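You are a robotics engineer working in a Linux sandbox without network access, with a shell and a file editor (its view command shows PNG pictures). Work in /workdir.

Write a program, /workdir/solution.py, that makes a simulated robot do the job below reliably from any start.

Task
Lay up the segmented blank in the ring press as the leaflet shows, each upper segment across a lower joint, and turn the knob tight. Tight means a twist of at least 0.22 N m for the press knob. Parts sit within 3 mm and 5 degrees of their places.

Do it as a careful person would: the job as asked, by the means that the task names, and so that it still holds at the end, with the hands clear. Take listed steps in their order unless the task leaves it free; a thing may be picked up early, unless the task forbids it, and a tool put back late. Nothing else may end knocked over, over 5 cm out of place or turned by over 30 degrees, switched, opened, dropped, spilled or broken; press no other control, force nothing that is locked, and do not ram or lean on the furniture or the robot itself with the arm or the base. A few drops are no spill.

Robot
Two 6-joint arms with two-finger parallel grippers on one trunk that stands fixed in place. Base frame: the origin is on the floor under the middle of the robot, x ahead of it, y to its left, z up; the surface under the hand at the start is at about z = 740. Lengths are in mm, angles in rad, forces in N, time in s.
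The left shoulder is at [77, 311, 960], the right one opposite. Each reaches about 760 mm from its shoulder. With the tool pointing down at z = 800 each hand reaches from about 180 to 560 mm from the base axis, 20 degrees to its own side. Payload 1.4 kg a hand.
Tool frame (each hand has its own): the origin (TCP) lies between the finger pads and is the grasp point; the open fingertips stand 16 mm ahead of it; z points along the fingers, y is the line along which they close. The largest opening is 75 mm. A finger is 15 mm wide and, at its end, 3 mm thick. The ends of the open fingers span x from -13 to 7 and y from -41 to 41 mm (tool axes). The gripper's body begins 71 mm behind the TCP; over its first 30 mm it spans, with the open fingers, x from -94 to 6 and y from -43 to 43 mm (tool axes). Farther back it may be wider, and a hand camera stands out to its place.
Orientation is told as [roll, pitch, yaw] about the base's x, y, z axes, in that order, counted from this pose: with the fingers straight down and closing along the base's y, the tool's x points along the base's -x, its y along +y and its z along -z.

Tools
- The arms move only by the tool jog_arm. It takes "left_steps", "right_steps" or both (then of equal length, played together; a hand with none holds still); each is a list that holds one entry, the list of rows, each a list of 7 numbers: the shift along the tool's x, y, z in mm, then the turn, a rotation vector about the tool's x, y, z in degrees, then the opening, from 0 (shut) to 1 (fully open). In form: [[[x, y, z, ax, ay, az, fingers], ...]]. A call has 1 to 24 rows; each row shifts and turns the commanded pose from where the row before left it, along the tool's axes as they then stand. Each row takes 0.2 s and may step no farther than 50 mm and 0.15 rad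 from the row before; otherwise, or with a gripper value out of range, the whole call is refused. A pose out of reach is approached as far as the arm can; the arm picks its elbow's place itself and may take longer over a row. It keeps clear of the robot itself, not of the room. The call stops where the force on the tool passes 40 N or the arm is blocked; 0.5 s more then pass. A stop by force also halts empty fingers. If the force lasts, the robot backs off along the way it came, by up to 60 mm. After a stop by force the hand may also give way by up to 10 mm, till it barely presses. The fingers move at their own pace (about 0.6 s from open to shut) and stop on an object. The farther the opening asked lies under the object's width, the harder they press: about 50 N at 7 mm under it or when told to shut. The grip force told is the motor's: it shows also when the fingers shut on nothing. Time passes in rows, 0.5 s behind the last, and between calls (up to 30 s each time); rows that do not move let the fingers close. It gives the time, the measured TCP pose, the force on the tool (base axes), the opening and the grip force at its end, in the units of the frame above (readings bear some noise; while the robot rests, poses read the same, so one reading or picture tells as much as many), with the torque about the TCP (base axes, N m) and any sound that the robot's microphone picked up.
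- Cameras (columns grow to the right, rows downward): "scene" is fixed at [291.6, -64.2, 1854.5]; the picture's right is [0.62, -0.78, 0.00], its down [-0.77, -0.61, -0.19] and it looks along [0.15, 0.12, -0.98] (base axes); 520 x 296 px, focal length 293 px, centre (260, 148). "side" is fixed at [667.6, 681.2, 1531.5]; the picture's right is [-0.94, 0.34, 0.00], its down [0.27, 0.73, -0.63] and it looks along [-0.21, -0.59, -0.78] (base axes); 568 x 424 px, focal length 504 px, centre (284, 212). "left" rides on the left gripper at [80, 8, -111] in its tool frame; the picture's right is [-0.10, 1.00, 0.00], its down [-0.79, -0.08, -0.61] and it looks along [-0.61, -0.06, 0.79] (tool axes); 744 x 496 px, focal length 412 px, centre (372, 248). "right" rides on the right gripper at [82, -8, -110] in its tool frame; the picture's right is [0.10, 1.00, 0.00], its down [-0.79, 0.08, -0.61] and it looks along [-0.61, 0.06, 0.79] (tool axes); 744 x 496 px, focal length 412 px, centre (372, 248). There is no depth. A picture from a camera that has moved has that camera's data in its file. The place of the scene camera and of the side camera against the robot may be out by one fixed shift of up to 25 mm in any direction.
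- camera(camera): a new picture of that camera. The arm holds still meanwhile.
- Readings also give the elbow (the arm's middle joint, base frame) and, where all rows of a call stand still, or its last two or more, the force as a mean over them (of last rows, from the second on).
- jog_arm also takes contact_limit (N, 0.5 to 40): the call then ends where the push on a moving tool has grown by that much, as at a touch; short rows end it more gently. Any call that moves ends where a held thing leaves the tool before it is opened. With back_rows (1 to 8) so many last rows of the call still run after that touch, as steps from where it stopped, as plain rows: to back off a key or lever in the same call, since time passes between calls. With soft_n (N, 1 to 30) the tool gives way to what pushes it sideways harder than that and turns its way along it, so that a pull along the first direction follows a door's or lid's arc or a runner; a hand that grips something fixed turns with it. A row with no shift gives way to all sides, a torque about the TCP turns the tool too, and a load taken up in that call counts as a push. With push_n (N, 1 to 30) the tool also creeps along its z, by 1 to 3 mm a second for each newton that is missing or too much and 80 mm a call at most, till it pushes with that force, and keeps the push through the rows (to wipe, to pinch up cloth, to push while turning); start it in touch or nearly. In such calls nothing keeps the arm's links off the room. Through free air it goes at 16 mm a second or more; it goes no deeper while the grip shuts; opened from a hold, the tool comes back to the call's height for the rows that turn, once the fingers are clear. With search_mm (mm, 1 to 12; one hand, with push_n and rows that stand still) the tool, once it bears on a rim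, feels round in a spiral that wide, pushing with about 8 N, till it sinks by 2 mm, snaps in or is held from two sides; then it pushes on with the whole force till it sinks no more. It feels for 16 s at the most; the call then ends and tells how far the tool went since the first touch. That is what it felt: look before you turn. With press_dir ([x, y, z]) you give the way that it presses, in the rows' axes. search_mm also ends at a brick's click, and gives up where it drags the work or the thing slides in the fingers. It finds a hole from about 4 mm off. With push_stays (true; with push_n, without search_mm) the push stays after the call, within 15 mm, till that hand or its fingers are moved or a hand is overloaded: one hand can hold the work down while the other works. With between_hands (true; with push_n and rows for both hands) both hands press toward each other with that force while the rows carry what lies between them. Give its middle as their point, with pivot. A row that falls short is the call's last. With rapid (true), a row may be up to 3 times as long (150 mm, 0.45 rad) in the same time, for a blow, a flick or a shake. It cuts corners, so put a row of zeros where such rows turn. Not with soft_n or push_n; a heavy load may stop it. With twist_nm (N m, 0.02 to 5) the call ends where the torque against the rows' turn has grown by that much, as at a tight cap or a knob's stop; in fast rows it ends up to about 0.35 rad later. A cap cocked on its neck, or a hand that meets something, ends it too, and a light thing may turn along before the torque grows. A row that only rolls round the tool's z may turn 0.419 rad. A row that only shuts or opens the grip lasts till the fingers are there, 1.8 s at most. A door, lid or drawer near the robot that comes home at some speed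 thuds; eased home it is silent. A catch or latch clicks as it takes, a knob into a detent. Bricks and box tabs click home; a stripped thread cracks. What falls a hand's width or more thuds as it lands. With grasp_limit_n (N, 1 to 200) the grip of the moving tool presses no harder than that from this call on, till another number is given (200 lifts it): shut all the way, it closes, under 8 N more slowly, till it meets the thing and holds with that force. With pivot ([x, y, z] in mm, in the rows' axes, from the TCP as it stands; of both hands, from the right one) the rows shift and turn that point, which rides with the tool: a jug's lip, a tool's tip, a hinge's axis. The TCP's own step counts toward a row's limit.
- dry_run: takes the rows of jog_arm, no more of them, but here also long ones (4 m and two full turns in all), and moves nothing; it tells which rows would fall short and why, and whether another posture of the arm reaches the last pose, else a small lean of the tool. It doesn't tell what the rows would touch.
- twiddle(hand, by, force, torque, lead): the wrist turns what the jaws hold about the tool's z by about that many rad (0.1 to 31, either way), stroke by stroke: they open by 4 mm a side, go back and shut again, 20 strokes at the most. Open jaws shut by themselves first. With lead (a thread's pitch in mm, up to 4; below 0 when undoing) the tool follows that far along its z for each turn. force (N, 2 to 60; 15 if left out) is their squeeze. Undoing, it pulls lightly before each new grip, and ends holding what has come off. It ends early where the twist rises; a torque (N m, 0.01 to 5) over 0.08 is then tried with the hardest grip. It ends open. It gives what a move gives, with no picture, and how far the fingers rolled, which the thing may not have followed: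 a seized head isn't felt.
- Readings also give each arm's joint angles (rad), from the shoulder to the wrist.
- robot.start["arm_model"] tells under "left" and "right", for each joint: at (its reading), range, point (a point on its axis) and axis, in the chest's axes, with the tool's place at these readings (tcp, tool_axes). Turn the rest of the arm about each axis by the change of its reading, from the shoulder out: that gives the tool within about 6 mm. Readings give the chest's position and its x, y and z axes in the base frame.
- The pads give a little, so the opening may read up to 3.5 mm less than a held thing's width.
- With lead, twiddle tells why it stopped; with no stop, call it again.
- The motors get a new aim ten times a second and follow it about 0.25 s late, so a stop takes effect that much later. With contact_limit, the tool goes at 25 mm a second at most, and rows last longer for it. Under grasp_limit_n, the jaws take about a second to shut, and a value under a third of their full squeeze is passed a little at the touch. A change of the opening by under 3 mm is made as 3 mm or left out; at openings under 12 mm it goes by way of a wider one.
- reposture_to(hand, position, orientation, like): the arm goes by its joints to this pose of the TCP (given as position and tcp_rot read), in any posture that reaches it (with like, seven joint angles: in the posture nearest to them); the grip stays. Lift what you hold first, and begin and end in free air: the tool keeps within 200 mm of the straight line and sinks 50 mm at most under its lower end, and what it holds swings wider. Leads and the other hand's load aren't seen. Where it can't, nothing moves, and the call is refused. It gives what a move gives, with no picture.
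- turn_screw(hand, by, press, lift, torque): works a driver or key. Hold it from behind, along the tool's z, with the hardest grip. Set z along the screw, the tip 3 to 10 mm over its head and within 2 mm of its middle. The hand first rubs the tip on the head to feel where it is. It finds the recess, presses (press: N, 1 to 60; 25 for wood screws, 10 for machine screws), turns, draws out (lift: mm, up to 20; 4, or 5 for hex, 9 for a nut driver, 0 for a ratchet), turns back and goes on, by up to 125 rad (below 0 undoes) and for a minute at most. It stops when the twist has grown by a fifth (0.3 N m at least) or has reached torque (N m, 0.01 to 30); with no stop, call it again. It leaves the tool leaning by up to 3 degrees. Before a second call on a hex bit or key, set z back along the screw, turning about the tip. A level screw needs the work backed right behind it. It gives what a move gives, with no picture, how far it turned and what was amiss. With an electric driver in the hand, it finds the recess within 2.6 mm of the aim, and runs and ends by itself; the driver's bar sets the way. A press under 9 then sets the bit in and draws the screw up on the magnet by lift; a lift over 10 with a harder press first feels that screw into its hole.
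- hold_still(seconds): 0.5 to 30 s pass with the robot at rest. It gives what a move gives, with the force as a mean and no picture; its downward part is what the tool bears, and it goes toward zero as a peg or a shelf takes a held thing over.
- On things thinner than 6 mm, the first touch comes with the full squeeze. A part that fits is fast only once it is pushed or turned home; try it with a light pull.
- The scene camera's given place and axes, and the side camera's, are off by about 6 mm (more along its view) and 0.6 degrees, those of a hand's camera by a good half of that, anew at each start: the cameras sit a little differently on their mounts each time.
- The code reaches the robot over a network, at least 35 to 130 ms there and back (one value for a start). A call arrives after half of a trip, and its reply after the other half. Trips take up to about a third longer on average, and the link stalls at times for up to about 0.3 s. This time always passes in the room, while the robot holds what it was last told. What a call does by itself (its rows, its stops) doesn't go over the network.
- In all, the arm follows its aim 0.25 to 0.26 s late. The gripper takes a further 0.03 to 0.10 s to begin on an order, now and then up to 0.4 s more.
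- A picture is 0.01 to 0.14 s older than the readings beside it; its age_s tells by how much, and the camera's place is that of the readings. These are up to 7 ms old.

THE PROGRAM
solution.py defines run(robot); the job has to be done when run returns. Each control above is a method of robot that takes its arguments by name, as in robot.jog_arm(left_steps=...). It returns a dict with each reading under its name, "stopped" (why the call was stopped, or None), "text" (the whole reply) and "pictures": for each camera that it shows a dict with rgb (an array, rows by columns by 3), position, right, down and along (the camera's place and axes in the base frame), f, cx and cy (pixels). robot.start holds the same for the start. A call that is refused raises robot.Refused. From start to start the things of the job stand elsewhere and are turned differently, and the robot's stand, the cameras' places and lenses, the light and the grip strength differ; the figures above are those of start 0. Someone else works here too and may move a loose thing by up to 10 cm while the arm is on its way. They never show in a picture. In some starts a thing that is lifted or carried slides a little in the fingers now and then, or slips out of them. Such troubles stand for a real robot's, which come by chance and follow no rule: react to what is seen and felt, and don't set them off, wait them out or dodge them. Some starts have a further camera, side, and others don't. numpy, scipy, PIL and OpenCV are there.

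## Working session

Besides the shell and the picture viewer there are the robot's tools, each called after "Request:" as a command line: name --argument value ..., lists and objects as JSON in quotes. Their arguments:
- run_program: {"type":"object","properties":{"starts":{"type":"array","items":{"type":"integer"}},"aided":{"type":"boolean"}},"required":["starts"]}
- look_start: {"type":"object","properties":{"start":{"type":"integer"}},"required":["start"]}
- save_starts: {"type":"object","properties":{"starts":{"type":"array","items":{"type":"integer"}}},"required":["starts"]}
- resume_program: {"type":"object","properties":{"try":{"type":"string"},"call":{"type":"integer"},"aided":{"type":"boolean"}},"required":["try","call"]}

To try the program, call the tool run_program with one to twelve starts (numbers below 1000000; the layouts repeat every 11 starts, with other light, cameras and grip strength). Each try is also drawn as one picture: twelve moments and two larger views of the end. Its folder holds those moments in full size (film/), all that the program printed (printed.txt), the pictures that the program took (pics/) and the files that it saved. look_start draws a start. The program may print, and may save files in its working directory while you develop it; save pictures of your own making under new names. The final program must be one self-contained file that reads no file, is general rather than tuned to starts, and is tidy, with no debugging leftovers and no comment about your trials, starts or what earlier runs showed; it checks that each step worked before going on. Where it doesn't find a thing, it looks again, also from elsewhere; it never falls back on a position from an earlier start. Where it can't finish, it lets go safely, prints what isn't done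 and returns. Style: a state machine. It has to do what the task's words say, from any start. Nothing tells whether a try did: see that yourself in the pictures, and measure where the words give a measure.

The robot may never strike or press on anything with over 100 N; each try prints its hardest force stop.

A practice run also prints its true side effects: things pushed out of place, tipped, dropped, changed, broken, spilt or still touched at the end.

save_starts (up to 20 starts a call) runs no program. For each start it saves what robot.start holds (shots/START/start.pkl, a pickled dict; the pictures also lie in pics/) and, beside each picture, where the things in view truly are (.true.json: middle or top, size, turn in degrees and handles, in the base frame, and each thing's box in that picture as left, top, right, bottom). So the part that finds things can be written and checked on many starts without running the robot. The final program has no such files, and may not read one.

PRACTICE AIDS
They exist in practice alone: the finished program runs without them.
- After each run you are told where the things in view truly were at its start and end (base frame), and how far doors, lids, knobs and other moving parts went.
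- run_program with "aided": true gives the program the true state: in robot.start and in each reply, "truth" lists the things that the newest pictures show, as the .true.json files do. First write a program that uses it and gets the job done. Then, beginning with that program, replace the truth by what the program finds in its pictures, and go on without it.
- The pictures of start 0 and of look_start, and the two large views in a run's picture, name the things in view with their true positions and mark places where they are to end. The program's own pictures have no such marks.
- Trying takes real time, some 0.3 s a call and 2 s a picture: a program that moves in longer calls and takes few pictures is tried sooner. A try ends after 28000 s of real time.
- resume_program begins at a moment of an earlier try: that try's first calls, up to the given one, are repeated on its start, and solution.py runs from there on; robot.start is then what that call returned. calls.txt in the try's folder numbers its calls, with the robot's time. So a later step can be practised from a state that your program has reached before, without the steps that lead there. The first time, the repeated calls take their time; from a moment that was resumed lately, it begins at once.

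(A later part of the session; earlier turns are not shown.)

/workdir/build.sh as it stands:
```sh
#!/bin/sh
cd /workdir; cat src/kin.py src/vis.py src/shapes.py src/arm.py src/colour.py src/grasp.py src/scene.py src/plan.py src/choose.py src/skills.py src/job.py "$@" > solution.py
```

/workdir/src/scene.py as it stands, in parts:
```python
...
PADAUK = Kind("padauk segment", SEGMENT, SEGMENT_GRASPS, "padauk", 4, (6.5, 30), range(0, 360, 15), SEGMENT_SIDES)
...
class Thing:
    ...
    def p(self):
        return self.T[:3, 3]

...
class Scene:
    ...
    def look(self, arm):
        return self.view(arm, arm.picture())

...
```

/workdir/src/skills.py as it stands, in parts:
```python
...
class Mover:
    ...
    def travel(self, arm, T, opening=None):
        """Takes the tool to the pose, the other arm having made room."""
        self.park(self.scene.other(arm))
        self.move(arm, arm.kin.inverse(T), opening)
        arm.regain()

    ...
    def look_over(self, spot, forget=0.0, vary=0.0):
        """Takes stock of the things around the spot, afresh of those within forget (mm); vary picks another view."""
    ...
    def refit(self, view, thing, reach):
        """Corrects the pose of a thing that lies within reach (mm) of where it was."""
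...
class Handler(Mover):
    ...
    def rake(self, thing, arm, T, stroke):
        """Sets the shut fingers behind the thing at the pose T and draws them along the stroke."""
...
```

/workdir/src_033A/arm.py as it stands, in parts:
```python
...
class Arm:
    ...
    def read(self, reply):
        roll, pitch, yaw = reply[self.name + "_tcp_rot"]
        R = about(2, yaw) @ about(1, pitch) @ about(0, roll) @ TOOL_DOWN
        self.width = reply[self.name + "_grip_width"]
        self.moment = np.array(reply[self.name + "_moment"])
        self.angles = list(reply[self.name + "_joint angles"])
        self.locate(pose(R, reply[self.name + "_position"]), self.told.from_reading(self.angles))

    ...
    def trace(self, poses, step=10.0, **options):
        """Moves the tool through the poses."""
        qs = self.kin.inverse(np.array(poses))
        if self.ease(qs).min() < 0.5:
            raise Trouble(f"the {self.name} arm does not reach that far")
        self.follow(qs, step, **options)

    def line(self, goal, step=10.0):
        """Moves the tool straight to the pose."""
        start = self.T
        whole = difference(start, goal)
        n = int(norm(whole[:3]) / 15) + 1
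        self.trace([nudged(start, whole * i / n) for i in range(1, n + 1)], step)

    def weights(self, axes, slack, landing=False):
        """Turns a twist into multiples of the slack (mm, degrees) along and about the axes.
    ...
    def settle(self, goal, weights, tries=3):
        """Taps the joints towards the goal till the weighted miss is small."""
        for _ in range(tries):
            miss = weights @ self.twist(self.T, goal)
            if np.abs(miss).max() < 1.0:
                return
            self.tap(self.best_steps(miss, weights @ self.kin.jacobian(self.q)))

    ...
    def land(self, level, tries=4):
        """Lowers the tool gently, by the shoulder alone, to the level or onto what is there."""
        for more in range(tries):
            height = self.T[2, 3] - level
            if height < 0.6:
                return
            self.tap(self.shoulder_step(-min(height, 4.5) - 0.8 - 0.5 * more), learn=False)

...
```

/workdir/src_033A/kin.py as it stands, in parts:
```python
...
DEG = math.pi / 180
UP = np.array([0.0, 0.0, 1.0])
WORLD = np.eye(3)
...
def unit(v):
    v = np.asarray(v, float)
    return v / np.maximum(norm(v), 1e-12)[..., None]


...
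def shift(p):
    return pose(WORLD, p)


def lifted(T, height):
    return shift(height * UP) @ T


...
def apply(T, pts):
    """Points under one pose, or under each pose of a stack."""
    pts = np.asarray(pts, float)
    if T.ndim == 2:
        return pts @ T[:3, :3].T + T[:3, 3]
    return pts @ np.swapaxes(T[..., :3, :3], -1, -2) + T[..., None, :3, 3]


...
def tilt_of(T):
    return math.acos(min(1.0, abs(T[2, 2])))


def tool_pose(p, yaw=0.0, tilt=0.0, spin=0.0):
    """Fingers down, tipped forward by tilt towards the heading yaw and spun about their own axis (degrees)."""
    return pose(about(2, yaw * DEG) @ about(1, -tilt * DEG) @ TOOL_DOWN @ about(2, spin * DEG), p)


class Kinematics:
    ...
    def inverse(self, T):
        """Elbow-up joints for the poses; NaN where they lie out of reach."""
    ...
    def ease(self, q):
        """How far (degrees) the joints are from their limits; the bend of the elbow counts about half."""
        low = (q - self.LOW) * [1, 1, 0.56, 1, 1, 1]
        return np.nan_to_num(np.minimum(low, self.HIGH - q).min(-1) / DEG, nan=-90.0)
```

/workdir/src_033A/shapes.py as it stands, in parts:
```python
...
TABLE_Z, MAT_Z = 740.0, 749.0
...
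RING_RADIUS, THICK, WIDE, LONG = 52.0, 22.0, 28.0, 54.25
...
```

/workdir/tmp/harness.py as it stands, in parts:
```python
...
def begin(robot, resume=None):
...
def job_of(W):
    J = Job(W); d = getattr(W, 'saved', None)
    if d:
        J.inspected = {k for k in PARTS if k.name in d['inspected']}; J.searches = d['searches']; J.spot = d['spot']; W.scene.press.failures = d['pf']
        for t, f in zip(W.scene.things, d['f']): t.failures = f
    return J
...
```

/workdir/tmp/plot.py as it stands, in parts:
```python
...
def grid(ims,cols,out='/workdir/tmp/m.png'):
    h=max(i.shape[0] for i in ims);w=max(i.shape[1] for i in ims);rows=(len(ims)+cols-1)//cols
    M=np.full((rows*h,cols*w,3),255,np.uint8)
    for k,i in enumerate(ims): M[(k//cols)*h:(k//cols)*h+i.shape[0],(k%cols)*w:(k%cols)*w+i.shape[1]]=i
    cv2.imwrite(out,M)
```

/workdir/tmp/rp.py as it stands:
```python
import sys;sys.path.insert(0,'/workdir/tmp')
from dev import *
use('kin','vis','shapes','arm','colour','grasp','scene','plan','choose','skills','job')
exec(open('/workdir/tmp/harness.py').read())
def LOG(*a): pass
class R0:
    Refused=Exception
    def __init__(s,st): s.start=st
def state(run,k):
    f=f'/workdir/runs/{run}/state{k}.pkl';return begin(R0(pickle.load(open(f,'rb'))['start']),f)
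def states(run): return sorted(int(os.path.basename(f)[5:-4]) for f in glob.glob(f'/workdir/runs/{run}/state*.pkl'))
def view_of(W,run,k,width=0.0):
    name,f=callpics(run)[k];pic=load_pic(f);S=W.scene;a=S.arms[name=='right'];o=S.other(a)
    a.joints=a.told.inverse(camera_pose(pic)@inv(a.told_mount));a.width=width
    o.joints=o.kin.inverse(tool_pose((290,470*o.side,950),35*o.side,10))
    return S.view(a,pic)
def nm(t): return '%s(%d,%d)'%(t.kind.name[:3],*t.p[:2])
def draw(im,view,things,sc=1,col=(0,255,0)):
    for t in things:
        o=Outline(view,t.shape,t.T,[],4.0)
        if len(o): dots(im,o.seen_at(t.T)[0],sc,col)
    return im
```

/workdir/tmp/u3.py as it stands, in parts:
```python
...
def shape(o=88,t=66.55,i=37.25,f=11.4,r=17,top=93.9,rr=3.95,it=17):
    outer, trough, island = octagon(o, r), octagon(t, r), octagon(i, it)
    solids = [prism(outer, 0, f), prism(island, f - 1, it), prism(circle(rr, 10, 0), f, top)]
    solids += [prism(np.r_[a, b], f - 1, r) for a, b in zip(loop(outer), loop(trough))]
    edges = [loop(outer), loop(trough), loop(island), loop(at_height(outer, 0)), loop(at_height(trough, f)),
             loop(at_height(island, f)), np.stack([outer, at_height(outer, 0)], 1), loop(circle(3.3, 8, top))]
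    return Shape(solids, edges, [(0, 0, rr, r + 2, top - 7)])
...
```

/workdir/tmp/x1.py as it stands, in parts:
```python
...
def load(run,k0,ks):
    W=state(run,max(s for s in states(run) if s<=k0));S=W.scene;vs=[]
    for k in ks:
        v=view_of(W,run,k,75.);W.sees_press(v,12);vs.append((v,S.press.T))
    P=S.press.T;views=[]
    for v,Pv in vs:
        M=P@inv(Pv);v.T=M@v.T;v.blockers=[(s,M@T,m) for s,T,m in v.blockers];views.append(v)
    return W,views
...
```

```bash
cd /workdir && cat src/plan.py; sed -n 60,160p src/kin.py; cut -c1-200 runs/039_start41/log.txt | tail -30; ls runs/039_start41/pics | tr '\n' ' '; cat tmp/z3.py
```

```text
# --------------------------------------------------------------------------- free room and ways through it

# Furniture: the robot's own bench in the base frame; mat, leaflet stand, boards and cloth around the press's home.
BENCH = box((-150, 190), (-430, 430), (700, 895))
SURROUNDINGS = [box((-MAT_HALF[0], MAT_HALF[0]), (-MAT_HALF[1], MAT_HALF[1]), (-30, 0)),
                Solid([(x, y, z) for y in (-340, 340) for x, z in ((182, -9), (380, 270), (380, -9))]),
                box((-60, 300), (462, 700), (-30, 16)), box((-60, 300), (-700, -462), (-30, 16)),
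                box((-290, -60), (-700, -490), (-30, 45))]


def hand_dots(side):
    """Points over the hand with the fingers shut, the room each needs, and the way each moves as they open."""
    parts = [(s, 13.0, 5.0, 0) for s in PALM] + [(s, 13.0, 3.0, 0) for s in CAMERA[side]]
    for way, (tip, root) in FINGERS.items():
        parts += [(tip, 4.5, 0.0, way), (root, 8.0, 1.5, way)]
    dots = [s.surface(spacing) for s, spacing, _, _ in parts]
    room, ways = (np.concatenate([np.full(len(d), part[i]) for d, part in zip(dots, parts)]) for i in (2, 3))
    return np.concatenate(dots), room, np.outer(ways, (0, 0.5, 0))


HAND_DOTS = {side: hand_dots(side) for side in (1, -1)}
FAR, LIFT = 28.0, 32.0


class Room:
    """The obstacles as they stand, for asking how near a hand comes to them."""

    def __init__(self, scene, arm, left_out=(), added=()):
        self.arm = arm
        bodies = scene.bodies(arm.held, *left_out) + list(added) + [([BENCH], np.eye(4), 0)]
        bodies += [([s], scene.home, 0) for s in SURROUNDINGS]
        self.solids = [(s, inv(T)) for solids, T, _ in bodies for s in solids]
        corners = [apply(T, s.corners) for solids, T, _ in bodies for s in solids]
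        self.low = np.array([c.min(0) for c in corners]) - FAR
        self.high = np.array([c.max(0) for c in corners]) + FAR

    def gaps(self, pts):
        """The distance of each point from the nearest obstacle, up to FAR."""
        flat = pts.reshape(-1, 3)
        out = np.minimum(flat[:, 2] - TABLE_Z, FAR)
        x, y, z = flat.T.copy()
        for i in np.flatnonzero(((self.low < flat.max(0)) & (self.high > flat.min(0))).all(1)):
            (solid, back), low, high = self.solids[i], self.low[i], self.high[i]
            near = np.flatnonzero((z < high[2]) & (y > low[1]) & (y < high[1]) & (x > low[0]) & (x < high[0]))
            if len(near):
                out[near] = np.minimum(out[near], solid.distance(apply(back, flat[near])))
        return out.reshape(pts.shape[:-1])

    def clearance(self, T, width, load=None):
        """The room to spare around the hand, and the points it carries, at each pose of a stack."""
        dots, room, ways = HAND_DOTS[self.arm.side]
        dots = dots + ways * width
        if load is not None:
            dots, room = np.r_[dots, load], np.r_[room, np.zeros(len(load))]
        return np.concatenate([(self.gaps(apply(T[i:i + 100], dots)) - room).min(-1) for i in range(0, len(T), 100)])

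    def reach(self, T):
        """How well the arm reaches the poses and the air above them: 0 for not at all, 1 for easily."""
        ease = np.minimum(*(self.arm.ease(self.arm.kin.inverse(lifted(T, height))) for height in (0, LIFT)))
        return np.clip((ease - 3) / 17, 0, 1)

    def space(self, T, opening, enough=2.2):
        """How freely the open hand comes down to the pose: 0 for not at all, 1 for easily."""
        return np.clip(self.clearance(np.array([lifted(T, height) for height in (0, LIFT / 2, LIFT)]), opening).min() / enough, 0, 1)

    def rate(self, T, grasps):
        """For each grasp, how well it takes a thing at the pose."""
        tools = T @ grasps.T
        rating = self.reach(tools)
        for i in np.flatnonzero(rating):
            rating[i] = min(rating[i], self.space(tools[i], grasps.opening[i]))
        return rating

    def raised(self, q, height):
        """The joints for the same pose higher up, and drawn in where it would be out of reach."""
        kin = self.arm.kin
        inward = -np.array([math.cos(q[0]), math.sin(q[0]), 0.0])
        qs = kin.inverse(shift(height * UP + np.outer(np.arange(0, 90, 6), inward)) @ kin.forward(q))
        fit = self.arm.ease(qs) > min(self.arm.ease(q), 6.0) - 1.0
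        return qs[fit.argmax()] if fit.any() else q - [0, height / 500, 0, 0, 0, 0]

    def way(self, goal, width, load=None):
        """Joint waypoints to the goal: the lowest way that keeps well clear of everything."""
        kin, start = self.arm.kin, self.arm.q
        heights = kin.forward(np.array([start, goal]))[:, 2, 3]
        spare = self.clearance(kin.forward(np.array([start, goal])), width, load)
        best = (-math.inf,)
        for level in (0, *(heights.min() + np.array([15, 30, 50, 75, 105, 140, 190]))):
            lifts = np.maximum(level - heights, 0)
            knots = np.array([start, self.raised(start, lifts[0]), self.raised(goal, lifts[1]), goal])
            counts = (4, int(np.abs(knots[2] - knots[1]).max() / (1.5 * DEG)) + 2, 4)
            T = kin.forward(np.concatenate([np.linspace(a, b, k) for a, b, k in zip(knots, knots[1:], counts)]))
            away, clearance = norm(T[:, None, :3, 3] - T[[0, -1], :3, 3]), self.clearance(T, width, load)
            needed = np.minimum((spare - 1.5 + 0.1 * away).min(1), 12.0)
            wanted = np.minimum((spare - 1.5 + 0.5 * away).min(1), 20.0)
            safety, comfort = (clearance - needed).min(), (clearance - wanted)[4:-4].min()
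            best = max(best, (2 * min(safety, 0) + min(comfort, 0), safety, knots[1:]), key=lambda entry: entry[0])
            if best[0] >= 0:
                break
        if best[1] < -6:
            raise Trouble(f"no free way for the {self.arm.name} arm")
        return best[2]

    def way_out(self, width):
        """Joint waypoints straight up to where the fingers may open or shut."""
        for height in range(int(LIFT), 130, 10):
            qs = np.array([self.raised(self.arm.q, h) for h in (height / 3, height)])
            if self.clearance(self.arm.kin.forward(qs[1:]), 0.0)[0] > 9 and self.clearance(self.arm.kin.forward(qs[1:]), width)[0] > 5:
                break
        return qs

    def viewpoint(self, spot, distance, turn, steepest, spin, opening):
        """Joints with which the camera looks down on the spot from that far, or None; turn is off the arm's line."""
        arm = self.arm
        heading = math.degrees(math.atan2(*(spot - arm.kin.base)[1::-1])) + turn
        R = np.array([tool_pose((0, 0, 0), heading, slant - 27, spin) for slant in range(steepest, 76, 5)])
        aim = arm.mount[:3, 3] + distance * (arm.mount[:3, :3] @ unit((0, -0.12 if opening else -0.19, 1)))
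        T = shift(spot) @ R @ shift(-aim)
        qs = arm.kin.inverse(T)
        fit = (arm.ease(qs) > 9) & (self.clearance(T, max(arm.width, opening)) > 14)
        return qs[fit.argmax()] if fit.any() else None

def lifted(T, height):
    return shift(height * UP) @ T


def inv(T):
    Rt = np.swapaxes(T[..., :3, :3], -1, -2)
    return pose(Rt, -(Rt @ T[..., :3, 3:])[..., 0])


def rigid(T):
    """The pose freed of rounding errors."""
    return pose(rot(rotvec(T[:3, :3])), T[:3, 3])


def apply(T, pts):
    """Points under one pose, or under each pose of a stack."""
    pts = np.asarray(pts, float)
    if T.ndim == 2:
        return pts @ T[:3, :3].T + T[:3, 3]
    return pts @ np.swapaxes(T[..., :3, :3], -1, -2) + T[..., None, :3, 3]


def nudged(T, step):
    return T @ pose(rot(step[3:]), step[:3])


def turned(T, degrees):
    """The pose, or one pose for each angle, turned about its own z."""
    return T @ pose(about(2, np.asarray(degrees) * DEG))


def difference(T, goal):
    """The step, in the axes of T, that leads to goal."""
    D = inv(T) @ goal
    return np.r_[D[:3, 3], rotvec(D[:3, :3])]


def yaw_of(T):
    return math.atan2(T[1, 0], T[0, 0])


def tilt_of(T):
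    return math.acos(min(1.0, abs(T[2, 2])))


def tool_pose(p, yaw=0.0, tilt=0.0, spin=0.0):
    """Fingers down, tipped forward by tilt towards the heading yaw and spun about their own axis (degrees)."""
    return pose(about(2, yaw * DEG) @ about(1, -tilt * DEG) @ TOOL_DOWN @ about(2, spin * DEG), p)


class Kinematics:
    """One arm; its joints are azimuth, shoulder, elbow, wrist pitch, wrist lean and roll."""
    SHOULDER, UPPER, FORE, WRIST, STRAIGHT = 20.0, 264.0, 252.2, 74.0, 0.240
    TCP = np.array([44.0, 0.0, 166.3])
    LOW = np.array([-2.5, -1.535, 0.33, -1.535, -1.535, -2.059])
    HIGH = np.array([2.5, 2.059, 3.054, 1.535, 1.535, 2.059])

    def __init__(self, side):
        self.side = side
        self.base = np.array([60.0, 300.0 * side, 960.0])

    def from_reading(self, q):
        s = self.side
        return np.array([-s * q[0], q[1], q[3], q[4], s * (q[5] - math.pi / 2), -s * q[6]])

    def forward(self, q):
        az, shoulder, elbow, wrist, lean, roll = np.moveaxis(q, -1, 0)
        links = ((self.UPPER, shoulder), (self.FORE, shoulder + elbow - self.STRAIGHT),
                 (self.WRIST, shoulder + elbow + wrist))
        r = self.SHOULDER + sum(length * np.sin(a) for length, a in links)
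        z = sum(length * np.cos(a) for length, a in links)
        R = about(2, az) @ about(1, links[2][1]) @ about(0, -lean) @ about(2, roll)
        return pose(R, self.base + np.stack([r * np.cos(az), r * np.sin(az), z], -1) + R @ self.TCP)

    def inverse(self, T):
        """Elbow-up joints for the poses; NaN where they lie out of reach."""
        R = T[..., :3, :3]
        w = T[..., :3, 3] - R @ self.TCP - self.base
        az = np.arctan2(w[..., 1], w[..., 0])
        L = about(2, -az) @ R
        lean = np.arcsin(np.clip(L[..., 1, 2], -1, 1))
        pitch = (np.arctan2(L[..., 0, 2], L[..., 2, 2]) + 1.0) % (2 * math.pi) - 1.0
        roll = np.arctan2(L[..., 1, 0], L[..., 1, 1])
        r = np.hypot(w[..., 0], w[..., 1]) - self.SHOULDER - self.WRIST * np.sin(pitch)
        z = w[..., 2] - self.WRIST * np.cos(pitch)
        c = (r * r + z * z - self.UPPER ** 2 - self.FORE ** 2) / (2 * self.UPPER * self.FORE)
        bend = np.where(np.abs(c) <= 1, np.arccos(np.clip(c, -1, 1)), np.nan)
        shoulder = np.arctan2(r, z) - np.arctan2(self.FORE * np.sin(bend), self.UPPER + self.FORE * c)
        elbow = bend + self.STRAIGHT
        return np.stack([az, shoulder, elbow, pitch - shoulder - elbow, lean, roll], -1)

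    def jacobian(self, q):
        """Shift of the TCP and turn of the tool, in base axes, for a small step of each joint."""
        T, moved = self.forward(q), self.forward(q + 1e-5 * np.eye(6))
        return np.c_[moved[:, :3, 3] - T[:3, 3], rotvec(moved[:, :3, :3] @ T[:3, :3].T)].T / 1e-5

    def ease(self, q):
        """How far (degrees) the joints are from their limits; the bend of the elbow counts about half."""
        low = (q - self.LOW) * [1, 1, 0.56, 1, 1, 1]
        return np.nan_to_num(np.minimum(low, self.HIGH - q).min(-1) / DEG, nan=-90.0)
[232 447s] afresh 0.68 0.62
[232 447s] refit q0.68 s0.60 d[ 0.8  1.1 -1.7  0.   3.9  2.1]
[233 450s] RAKING [-0.1 -1.3 -0.5]
[242 469s] afresh 0.64 0.63
[242 469s] refit q0.64 s0.94 d[ 0.2  1.8 -3.3  0.1  0.1 -1.3]
[245 475s] RAKING [ 3.  -0.7  7.4]
270_right.json 270_right.png 273_right.json 273_right.png 275_right.json 275_right.png 280_right.json 280_right.png 284_right.json 284_right.png 288_right.json 288_right.png 293_right.json 293_right.png 297_right.json 297_right.png 299_right.json 299_right.png 301_right.json 301_right.png 303_right.json 303_right.png 305_right.json 305_right.png 307_right.json 307_right.png 309_right.json 309_right.png 311_right.json 311_right.png 313_right.json 313_right.png 316_right.json 316_right.png from rp import *
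run=sys.argv[1];fs=sorted(glob.glob(f'../runs/{run}/pics/*.png'));ims=[]
for i in map(int,sys.argv[2].split(',')):
    im=cv2.imread(fs[i])[::-1,::-1][130:440,170:570].copy();cv2.putText(im,os.path.basename(fs[i]),(4,16),0,.6,(0,255,255),2);ims.append(im)
grid(ims,4)
```

```bash
cd /workdir/tmp && python3 z3.py 039_start41 3,4,6,7,8,9,11,13 && cat ../runs/039_start41/printed.txt | tail -14
```

```text
after side [ 754.4 -288.2  752.9] [-0.9 -0.3 -0. ]
after drag [ 744.2 -290.2  754.1] [-1.  -0.2 -0. ]
tilt 46 [  5.1  84.5  29.9  19.7  -3.1 -82. ]
0 [ 766.2 -291.7  765.9]
6 [ 762.2 -291.8  765.7]
13 [ 755.1 -291.6  766.9]
20 [ 748.1 -292.2  766.8]
27 [ 741.3 -291.9  766.9]
34 [ 727.9 -292.3  757.4]
41 [ 721.8 -292.4  756.9]
48 [ 715.  -292.9  757.5]
```

View /workdir/tmp/m.png

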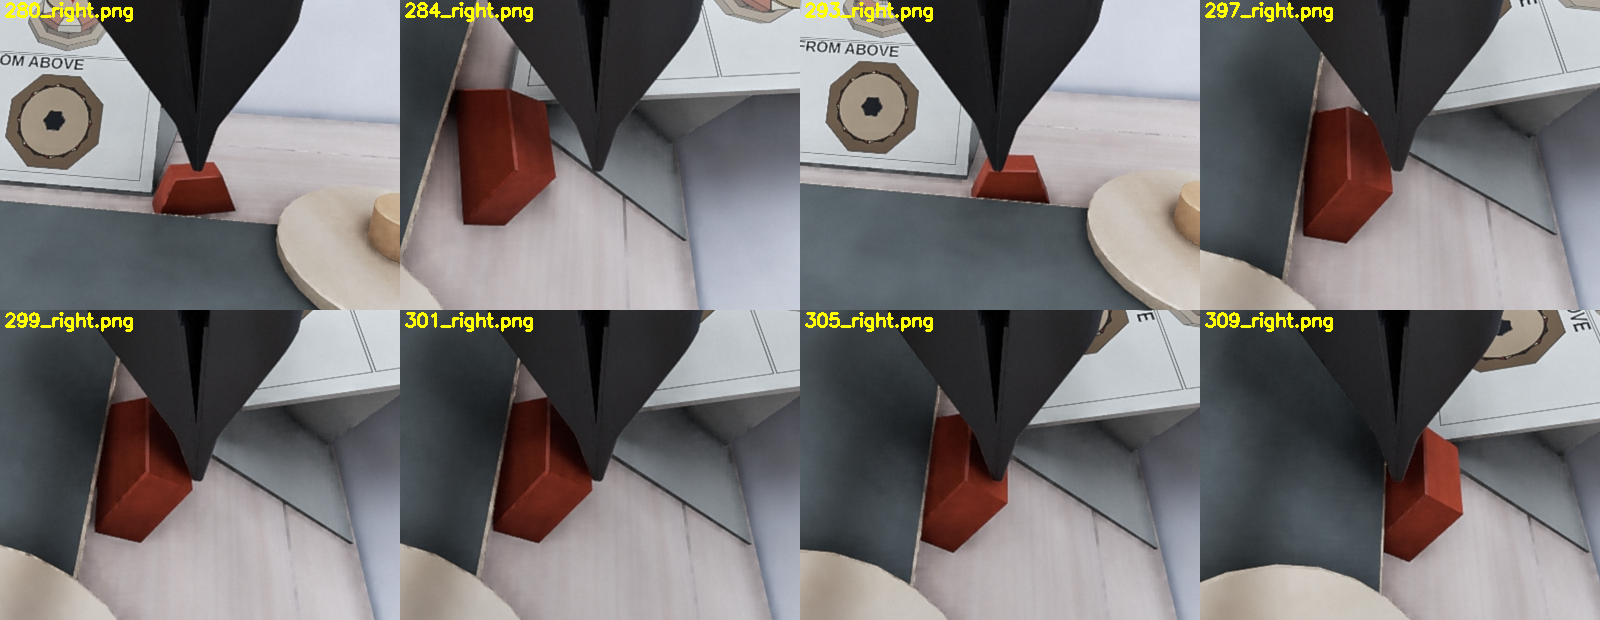

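```bash
cd /workdir && python3 -c "
import json,cv2,numpy as np,glob
d=json.load(open('shots/8/pics/000_scene.true.json'))
for t in d['things']: print(t['name'],t['centre'],t['yaw'],t['tilt'])
ims=[cv2.resize(cv2.imread(f),None,fx=s,fy=s,interpolation=cv2.INTER_CUBIC) for f,s in (('shots/8/pics/000_scene.png',2.6),)]
cv2.imwrite('tmp/m.png',ims[0])
"; ls shots/8/pics; grep -n "def on_mat" -A32 src/scene.py
```

```text
ring press [570.0, -50.0, 796.0] -90.0 0
walnut segment [434.0, -9.0, 760.0] -101.0 0
walnut segment [339.0, 91.0, 751.0] 126.0 0
walnut segment [348.0, 303.0, 751.0] 25.0 0
walnut segment [459.0, 374.0, 754.0] -4.0 90
walnut segment [525.0, -205.0, 760.0] -90.0 0
walnut segment [393.0, -122.0, 751.0] 110.0 0
walnut segment [294.0, -342.0, 751.0] 107.0 0
walnut segment [464.0, -441.0, 760.0] 102.0 0
maple segment [698.0, 91.0, 760.0] -76.0 0
maple segment [578.0, 111.0, 760.0] 39.0 0
maple segment [557.0, 204.0, 760.0] -18.0 0
maple segment [621.0, 323.0, 760.0] 140.0 0
padauk segment [740.0, -106.0, 754.0] -91.0 90
padauk segment [689.0, -217.0, 760.0] 80.0 0
padauk segment [525.0, -290.0, 760.0] -90.0 0
000_left.json
000_left.png
000_left.true.json
000_right.json
000_right.png
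000_right.true.json
000_scene.json
000_scene.png
000_scene.true.json
000_side.json
000_side.png
000_side.true.json
167:    def on_mat(self, pts, margin=0.0):
168-        return self.off_mat(pts) < -margin
169-
170-    def ground(self, pts, margin=0.0):
171-        return np.where(self.on_mat(pts, margin), MAT_Z, TABLE_Z)
172-
173-    def bodies(self, *left_out):
174-        return [t.body for t in [self.press] + self.things if t is not None and t not in left_out]
175-
176-    def view(self, arm, picture):
177-        other = self.other(arm)
178-        return View(picture, arm.T @ arm.mount, hand_bodies(arm.T, arm.width) + whole_hand(other.side, other.T, other.width))
179-
180-    def look(self, arm):
181-        return self.view(arm, arm.picture())
182-
183-    def move_press(self, T):
184-        for thing in self.laid:
185-            thing.T = rigid(T @ inv(self.press.T) @ thing.T)
186-        self.press.T = rigid(T)
187-
188-    def sight_press(self, view):
189-        """The best fit of the press, sought where it was and at the broad pale patches of the view."""
190-        others, best = self.bodies(self.press), Fit(self.home)
191-        for start in self.press_guesses(view):
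192-            middle = start[:3, 3]
193-            ray, reach = unit(middle - view.eye), int(32 * view.scale_at(middle))
194-            turns = [rot(ray * roll * DEG) @ about(2, yaw * DEG) for roll in (0, -4, 4) for yaw in (0, -7, 7)]
195-            guesses = [pose(R @ start[:3, :3], middle + ray * depth) for R in turns for depth in (0, -14, 14)]
196-            fit = search(view, PRESS, guesses, reach, (30, 30, 20, 4, 4, 8), others, keep=5)
197-            for _ in range(2):
198-                if 0.3 < fit.quality < 0.76:
199-                    guesses = [shift(ray * depth) @ fit.T for depth in (0, -4, 4, -9, 9)]
```

View /workdir/tmp/m.png

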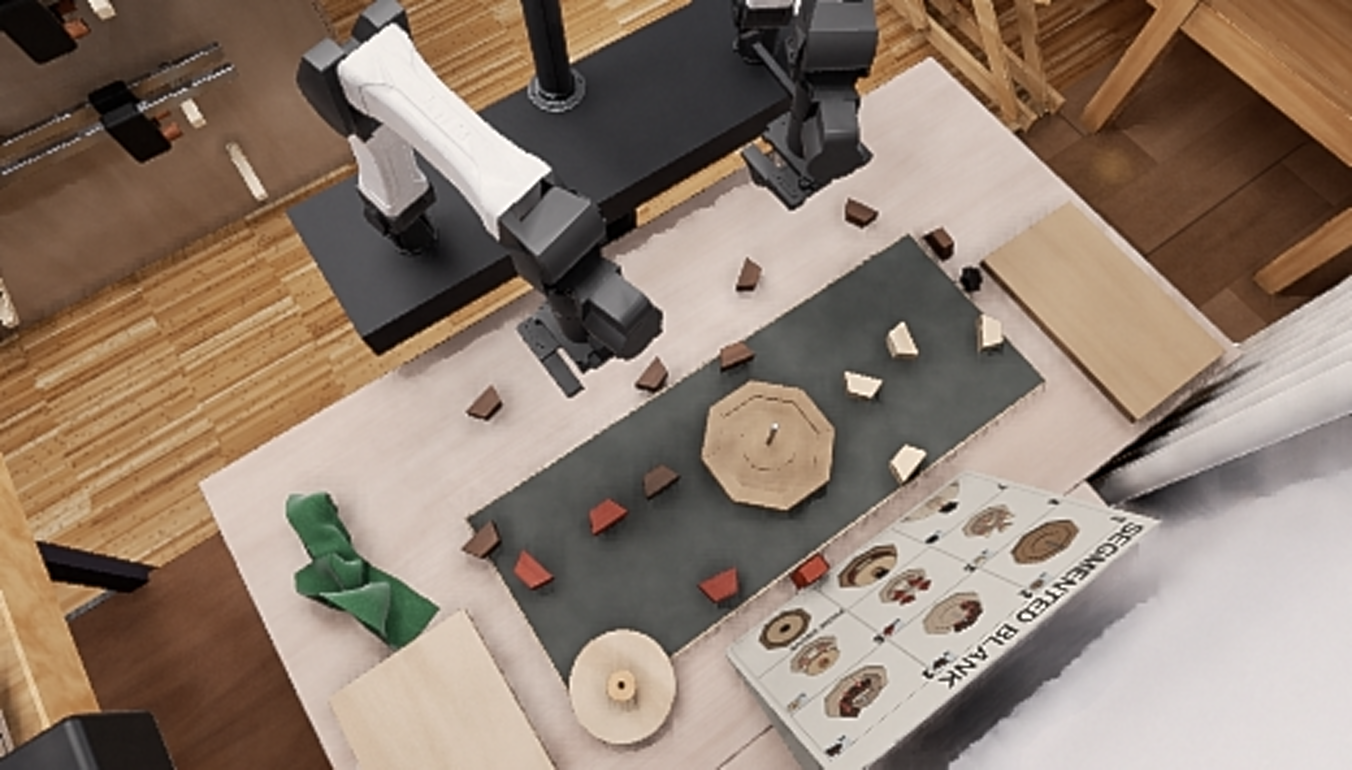

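```bash
cd /workdir && cat > tmp/res.py <<'EOF'
RESUME='/workdir/runs/035_start41/state229.pkl'
def run(robot):
    W = begin(robot, RESUME); J = job_of(W); S = W.scene; arm = S.arms[1]
    def far(): return max([t for t in S.things if t.kind is PADAUK], key=lambda t: t.p[0])
    def hand(tip, tilt, spin, low=False):
        T = tool_pose((0, 0, 0), math.degrees(math.atan2(*(tip - arm.kin.base)[1::-1])), tilt, spin)
        e = apply(T, [(0, -3, 16), (0, 3, 16)])
        return shift(tip - (e[e[:, 2].argmin()] if low else e.mean(0))) @ T
    def least(tip, spin, low=True):
        for tilt in range(36, 66):
            T = hand(tip, tilt, spin, low)
            if arm.ease(arm.kin.inverse(T)) > 6: break
        print('tilt', tilt); return T
    t = far()
    W.rake(t, arm, hand(t.p + (-3, 36, 6), 58, -80), np.array([0, -95, 0.0])); W.look_over(t.p, 30); t = far(); print('after side', t.p, t.T[:3, 2])
    n = unit(t.T[:3, 2] * (1, 1, 0)); n = n * -np.sign(n[0]); top = np.r_[t.p[:2], TABLE_Z + WIDE]
    T = least(top + 5.5 * n, -88)
    W.travel(arm, lifted(T, 22), 0.0); before = t.p; W.refit(S.look(arm), t, 8); print('refit', t.p - before)
    T = shift((t.p - before) * (1, 1, 0)) @ T
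    arm.line(lifted(T, 4), 7); arm.settle(lifted(T, 3), arm.weights(WORLD, (1.2, 3, 2, 4, 4, 4)), 3); arm.land(T[2, 3] - 1, 2); S.look(arm); print(0, (arm.T - T)[:3, 3])
    a = 5.5
    for phi in np.array([15, 30, 45, 60, 75]) * DEG:
        d, z = a - a * math.cos(phi) + 28 * math.sin(phi), 28 * math.cos(phi) + a * math.sin(phi) - 28
        arm.line(shift(d * n + (z - 3) * UP) @ T, 4); S.look(arm); print(round(d), round(z), (arm.T - T)[:3, 3])
    arm.line(lifted(arm.T, 30)); S.look(arm)
    S.maybe_askew.add(PADAUK); W.look_over(t.p + 12 * n, 40); t = far(); print('after topple', t.p, round(tilt_of(t.T) / DEG))
    if tilt_of(t.T) > 70 * DEG: return
    dots = apply(t.T, t.shape.corners); u = np.array([1.0, 0, 0]); hi = dots[dots[:, 2] > 752]
    T = least(np.array([hi[:, 0].max() + 12, t.p[1], 750]), -85)
    W.travel(arm, lifted(T, 26), 0.0); arm.line(T, 7); S.look(arm); print(0, (arm.T - T)[:3, 3])
    for d in (12, 24, 40, 60):
        arm.line(shift((-d, 0, min(d / 4, 8))) @ T, 5); S.look(arm); print(d, (arm.T - T)[:3, 3])
    arm.line(lifted(arm.T, 25)); S.look(arm)
EOF
./build.sh tmp/harness.py tmp/res.py && python3 -c "import solution"
```

```text
(no output)
```

Request:
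resume_program --try "035_start41" --call 229

```text
start 41: the program ran to its end; ended at 502 s after 33 calls; force stops 0; side effects: none; picture: runs/040_start41/film.png
truly, at the start (base frame, mm): ring press middle [570.0, -50.0, 796.0], turned -90.0 degrees; walnut segment middle [434.0, -9.0, 760.0], turned -101.0 degrees; walnut segment middle [339.0, 91.0, 751.0], turned 126.0 degrees; walnut segment middle [348.0, 303.0, 751.0], turned 25.0 degrees; walnut segment middle [459.0, 374.0, 754.0], turned -4.0 degrees; walnut segment middle [525.0, -205.0, 760.0], turned -90.0 degrees; walnut segment middle [393.0, -122.0, 751.0], turned 110.0 degrees; walnut segment middle [294.0, -342.0, 751.0], turned 107.0 degrees; walnut segment middle [464.0, -441.0, 760.0], turned 102.0 degrees; maple segment middle [698.0, 91.0, 760.0], turned -76.0 degrees; maple segment middle [578.0, 111.0, 760.0], turned 39.0 degrees; maple segment middle [557.0, 204.0, 760.0], turned -18.0 degrees; maple segment middle [621.0, 323.0, 760.0], turned 140.0 degrees; padauk segment middle [740.0, -106.0, 754.0], turned -91.0 degrees; padauk segment middle [689.0, -217.0, 760.0], turned 80.0 degrees; padauk segment middle [525.0, -290.0, 760.0], turned -90.0 degrees
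truly, at the end (base frame, mm): ring press middle [492.0, -73.0, 796.0], turned -89.0 degrees; walnut segment middle [336.0, -10.0, 751.0], turned -104.0 degrees; walnut segment middle [339.0, 91.0, 751.0], turned 126.0 degrees; walnut segment middle [348.0, 303.0, 751.0], turned 25.0 degrees; walnut segment middle [475.0, 192.0, 760.0], turned 33.0 degrees; walnut segment middle [525.0, -205.0, 760.0], turned -90.0 degrees; walnut segment middle [336.0, -109.0, 751.0], turned 135.0 degrees; walnut segment middle [294.0, -342.0, 751.0], turned 107.0 degrees; walnut segment middle [464.0, -441.0, 760.0], turned 101.0 degrees; maple segment middle [494.0, 105.0, 760.0], turned -31.0 degrees; maple segment middle [578.0, 111.0, 760.0], turned 39.0 degrees; maple segment middle [557.0, 204.0, 760.0], turned -18.0 degrees; maple segment middle [621.0, 323.0, 760.0], turned 140.0 degrees; padauk segment middle [739.0, -232.0, 754.0], turned -85.0 degrees; padauk segment middle [593.0, -207.0, 760.0], turned 60.0 degrees; padauk segment middle [525.0, -290.0, 760.0], turned -90.0 degrees
after side [ 742.4 -230.6  753. ] [-1.  -0.1 -0. ]
tilt 40
refit [5.1 1.  3.6]
0 [-4.2 -0.3 -9.9]
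7 0 [-6.3 -0.9  6.9]
15 -1 [-13.7  -1.   -3. ]
21 -4 [-21.4  -2.3  -7.2]
27 -9 [-31.7  -2.7 -19.7]
31 -15 [-34.   -3.2 -21.6]
after topple [ 744.8 -228.9  753.2] 88
```

```bash
cd /workdir/tmp && ls ../runs/040_start41/pics/*.png | wc -l && python3 z3.py 040_start41 0,1,2,3,4,5,6,7 && tail -12 ../runs/040_start41/log.txt | cut -c1-160; tail -14 ../runs/040_start41/taps.txt | cut -c1-220
```

```text
13
[232 447s] refit q0.72 s0.64 d[-1.2 -3.6  4.1  2.6  2.3  0.8]
[233 450s] RAKING [ 1.7 -0.2  1.7]
[242 469s] afresh 0.69 0.63
[242 469s] refit q0.69 s0.73 d[ 0.7 -3.4 -5.2 -0.3 -1.6 -2.1]
244.000 -1.000 1.000 0.000 10.057 82.368 26.639 31.283 -2.748 -84.654 -0.331 0.000 0.000 0.000 1.691 -0.824 -0.293 -0.200 -0.658 0.215 1.860 -0.946 3.234 2.388 5.607
245.000 -1.000 1.000 0.000 9.764 82.168 25.982 31.498 -0.887 -85.600 0.000 0.562 0.000 0.000 -0.362 0.700 -0.000 1.331 -1.036 0.797 -0.469 0.823 -3.346 -1.895 -10.355
246.000 -1.000 1.000 0.000 9.764 83.499 24.946 32.295 -1.356 -84.777 0.509 0.000 0.000 -0.655 -1.978 0.000 0.570 3.361 -5.379 2.768 -1.951 -0.001 -1.354 0.952 -7.140
```

View /workdir/tmp/m.png

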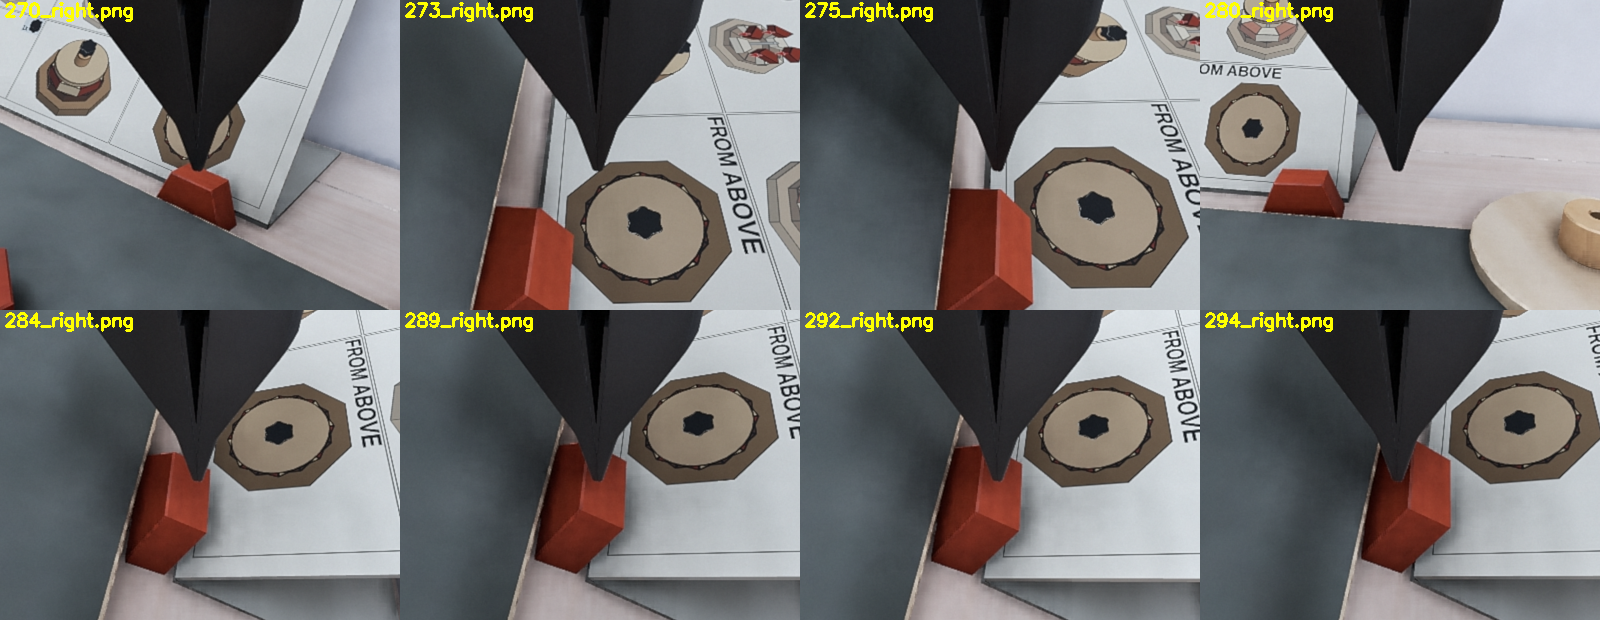

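```bash
cd /workdir && cat > tmp/res.py <<'EOF'
RESUME='/workdir/runs/035_start41/state229.pkl'
def run(robot):
    W = begin(robot, RESUME); J = job_of(W); S = W.scene; arm = S.arms[1]
    def far(): return max([t for t in S.things if t.kind is PADAUK], key=lambda t: t.p[0])
    def hand(tip, tilt, spin, low=False):
        T = tool_pose((0, 0, 0), math.degrees(math.atan2(*(tip - arm.kin.base)[1::-1])), tilt, spin)
        e = apply(T, [(0, -3, 16), (0, 3, 16)])
        return shift(tip - (e[e[:, 2].argmin()] if low else e.mean(0))) @ T
    def least(tip, spin, ease=15):
        for tilt in range(36, 66):
            T = hand(tip, tilt, spin, True)
            if arm.ease(arm.kin.inverse(T)) > ease: break
        print('tilt', tilt); return T
    t = far(); print(t.p)
    for a in (7, 4):
        n = unit(t.T[:3, 2] * (1, 1, 0)); n = n * -np.sign(n[0]); top = np.r_[t.p[:2], TABLE_Z + WIDE]
        T = least(top + (11 - a) * n, -88)
        W.travel(arm, lifted(T, 22), 0.0); before = t.p; W.refit(S.look(arm), t, 8); print('refit', t.p - before)
        T = shift((t.p - before) * (1, 1, 0)) @ T
        arm.line(lifted(T, 4), 7); arm.settle(lifted(T, 3), arm.weights(WORLD, (1.5, 3, 3, 4, 4, 4)), 2); print((arm.T - T)[:3, 3]); arm.line(lifted(T, -3), 3); S.look(arm); print(0, (arm.T - T)[:3, 3])
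        path = [shift((a - a * math.cos(phi) + 28 * math.sin(phi)) * n + (28 * math.cos(phi) + a * math.sin(phi) - 31) * UP) @ T for phi in np.arange(10, 80, 10) * DEG]
        for part in (path[:2], path[2:4], path[4:]):
            arm.trace(part, 3); S.look(arm); print((part[-1] - T)[:3, 3], (arm.T - T)[:3, 3])
        arm.line(lifted(arm.T, 30)); S.look(arm)
        S.maybe_askew.add(PADAUK); W.look_over(t.p + 12 * n, 40); t = far(); print('after topple', t.p, round(tilt_of(t.T) / DEG))
        if tilt_of(t.T) < 70 * DEG: break
    else: return
    dots = apply(t.T, t.shape.corners); u = np.array([1.0, 0, 0]); hi = dots[dots[:, 2] > 752]
    T = least(np.array([hi[:, 0].max() + 12, t.p[1], 750]), -85, 8)
    W.travel(arm, lifted(T, 26), 0.0); arm.line(T, 7); S.look(arm); print(0, (arm.T - T)[:3, 3])
    for d in (12, 24, 40, 60):
        arm.line(shift((-d, 0, min(d / 4, 8))) @ T, 5); S.look(arm); print(d, (arm.T - T)[:3, 3])
    arm.line(lifted(arm.T, 25)); S.look(arm)
EOF
./build.sh tmp/harness.py tmp/res.py && python3 -c "import solution"
```

```text
(no output)
```

Request:
resume_program --try "035_start41" --call 229

```text
start 41: the program ran to its end; ended at 499 s after 32 calls; force stops 0; side effects: none; picture: runs/041_start41/film.png
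truly, at the start (base frame, mm): ring press middle [570.0, -50.0, 796.0], turned -90.0 degrees; walnut segment middle [434.0, -9.0, 760.0], turned -101.0 degrees; walnut segment middle [339.0, 91.0, 751.0], turned 126.0 degrees; walnut segment middle [348.0, 303.0, 751.0], turned 25.0 degrees; walnut segment middle [459.0, 374.0, 754.0], turned -4.0 degrees; walnut segment middle [525.0, -205.0, 760.0], turned -90.0 degrees; walnut segment middle [393.0, -122.0, 751.0], turned 110.0 degrees; walnut segment middle [294.0, -342.0, 751.0], turned 107.0 degrees; walnut segment middle [464.0, -441.0, 760.0], turned 102.0 degrees; maple segment middle [698.0, 91.0, 760.0], turned -76.0 degrees; maple segment middle [578.0, 111.0, 760.0], turned 39.0 degrees; maple segment middle [557.0, 204.0, 760.0], turned -18.0 degrees; maple segment middle [621.0, 323.0, 760.0], turned 140.0 degrees; padauk segment middle [740.0, -106.0, 754.0], turned -91.0 degrees; padauk segment middle [689.0, -217.0, 760.0], turned 80.0 degrees; padauk segment middle [525.0, -290.0, 760.0], turned -90.0 degrees
truly, at the end (base frame, mm): ring press middle [492.0, -73.0, 796.0], turned -89.0 degrees; walnut segment middle [336.0, -10.0, 751.0], turned -104.0 degrees; walnut segment middle [339.0, 91.0, 751.0], turned 126.0 degrees; walnut segment middle [348.0, 303.0, 751.0], turned 25.0 degrees; walnut segment middle [475.0, 192.0, 760.0], turned 33.0 degrees; walnut segment middle [525.0, -205.0, 760.0], turned -90.0 degrees; walnut segment middle [336.0, -109.0, 751.0], turned 135.0 degrees; walnut segment middle [294.0, -342.0, 751.0], turned 107.0 degrees; walnut segment middle [464.0, -441.0, 760.0], turned 101.0 degrees; maple segment middle [494.0, 105.0, 760.0], turned -31.0 degrees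; maple segment middle [578.0, 111.0, 760.0], turned 39.0 degrees; maple segment middle [557.0, 204.0, 760.0], turned -18.0 degrees; maple segment middle [621.0, 323.0, 760.0], turned 140.0 degrees; padauk segment middle [737.0, -215.0, 754.0], turned -91.0 degrees; padauk segment middle [593.0, -207.0, 760.0], turned 60.0 degrees; padauk segment middle [525.0, -290.0, 760.0], turned -90.0 degrees
[ 742.  -211.8  753.1]
tilt 45
refit [ 3.7  1.1 -0.9]
[ 0.4 -1.7  4.6]
0 [ 0.7 -1.6 -3.2]
[-10.   -0.2  -2.3] [-11.9  -2.8  -4.3]
[-19.6  -0.4  -5.1] [-17.9  -3.   -2.7]
[-30.9  -0.6 -14.8] [-30.1  -2.8 -14.1]
after topple [ 741.3 -211.6  753.6] 88
tilt 44
refit [ 4.2  0.3 -0.2]
[ 0.6 -0.9  4.2]
0 [ 0.3 -0.6 -3. ]
[-9.8 -0.1 -3.3] [-10.3  -1.7  -4.2]
[-18.9  -0.1  -7. ] [-18.7  -3.1  -7.5]
[-28.9  -0.2 -17.7] [-28.2  -3.7 -16.2]
after topple [ 741.6 -212.1  753.9] 87
```

```bash
cd /workdir/tmp && python3 - <<'EOF'
from rp import *
fs=sorted(glob.glob('../runs/041_start41/pics/*.png'));print(len(fs));ims=[]
for i in (1,2,3,4,5,6,9,10,11,12):
    im=cv2.imread(fs[i])[::-1,::-1][230:410,290:450].copy();im=cv2.resize(im,None,fx=2,fy=2,interpolation=cv2.INTER_CUBIC);im=(255*(im/255.)**.7).astype(np.uint8);cv2.putText(im,os.path.basename(fs[i]),(4,16),0,.6,(0,255,255),2);ims.append(im)
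grid(ims,5)
EOF
```

```text
15
```

View /workdir/tmp/m.png

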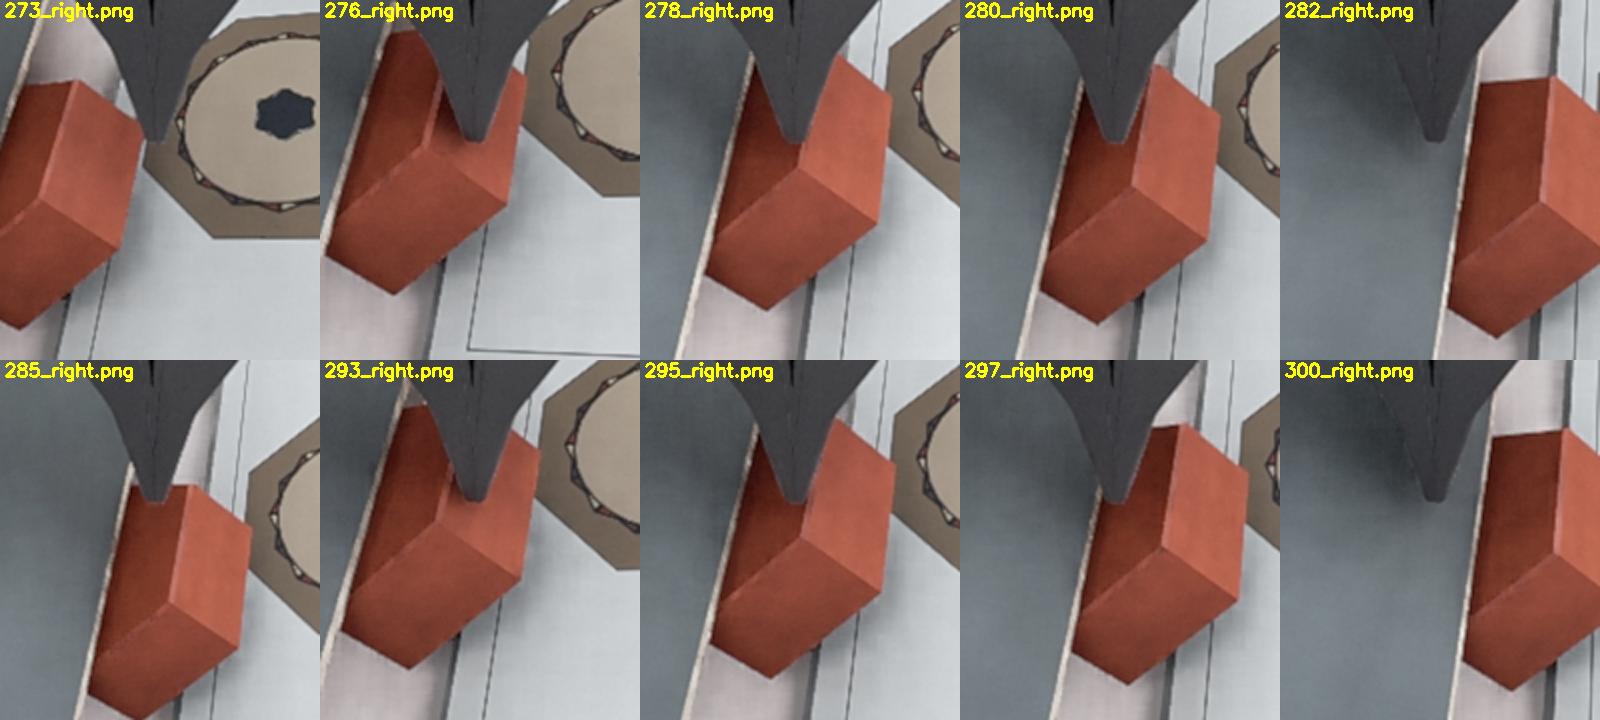

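```bash
cd /workdir && python3 - <<'EOF'
s=open('tmp/res.py').read()
a=s.index("        arm.line(lifted(T, 4), 7)");b=s.index("        arm.line(lifted(arm.T, 30))")
s=s[:a]+'''        arm.line(lifted(T, 0), 7); print((arm.T - T)[:3, 3]); arm.line(lifted(T, -deep), 4); S.look(arm); print(0, (arm.T - T)[:3, 3])
        for d in (7, 14, 22, 32):
            arm.line(shift(d * n - deep * UP) @ T, 3); S.look(arm); print(d, (arm.T - T)[:3, 3])
'''+s[b:]
s=s.replace("for a in (7, 4):","for a, deep in ((9, 12), (7, 18)):")
open('tmp/res.py','w').write(s)
EOF
./build.sh tmp/harness.py tmp/res.py && python3 -c "import solution"
```

```text
(no output)
```

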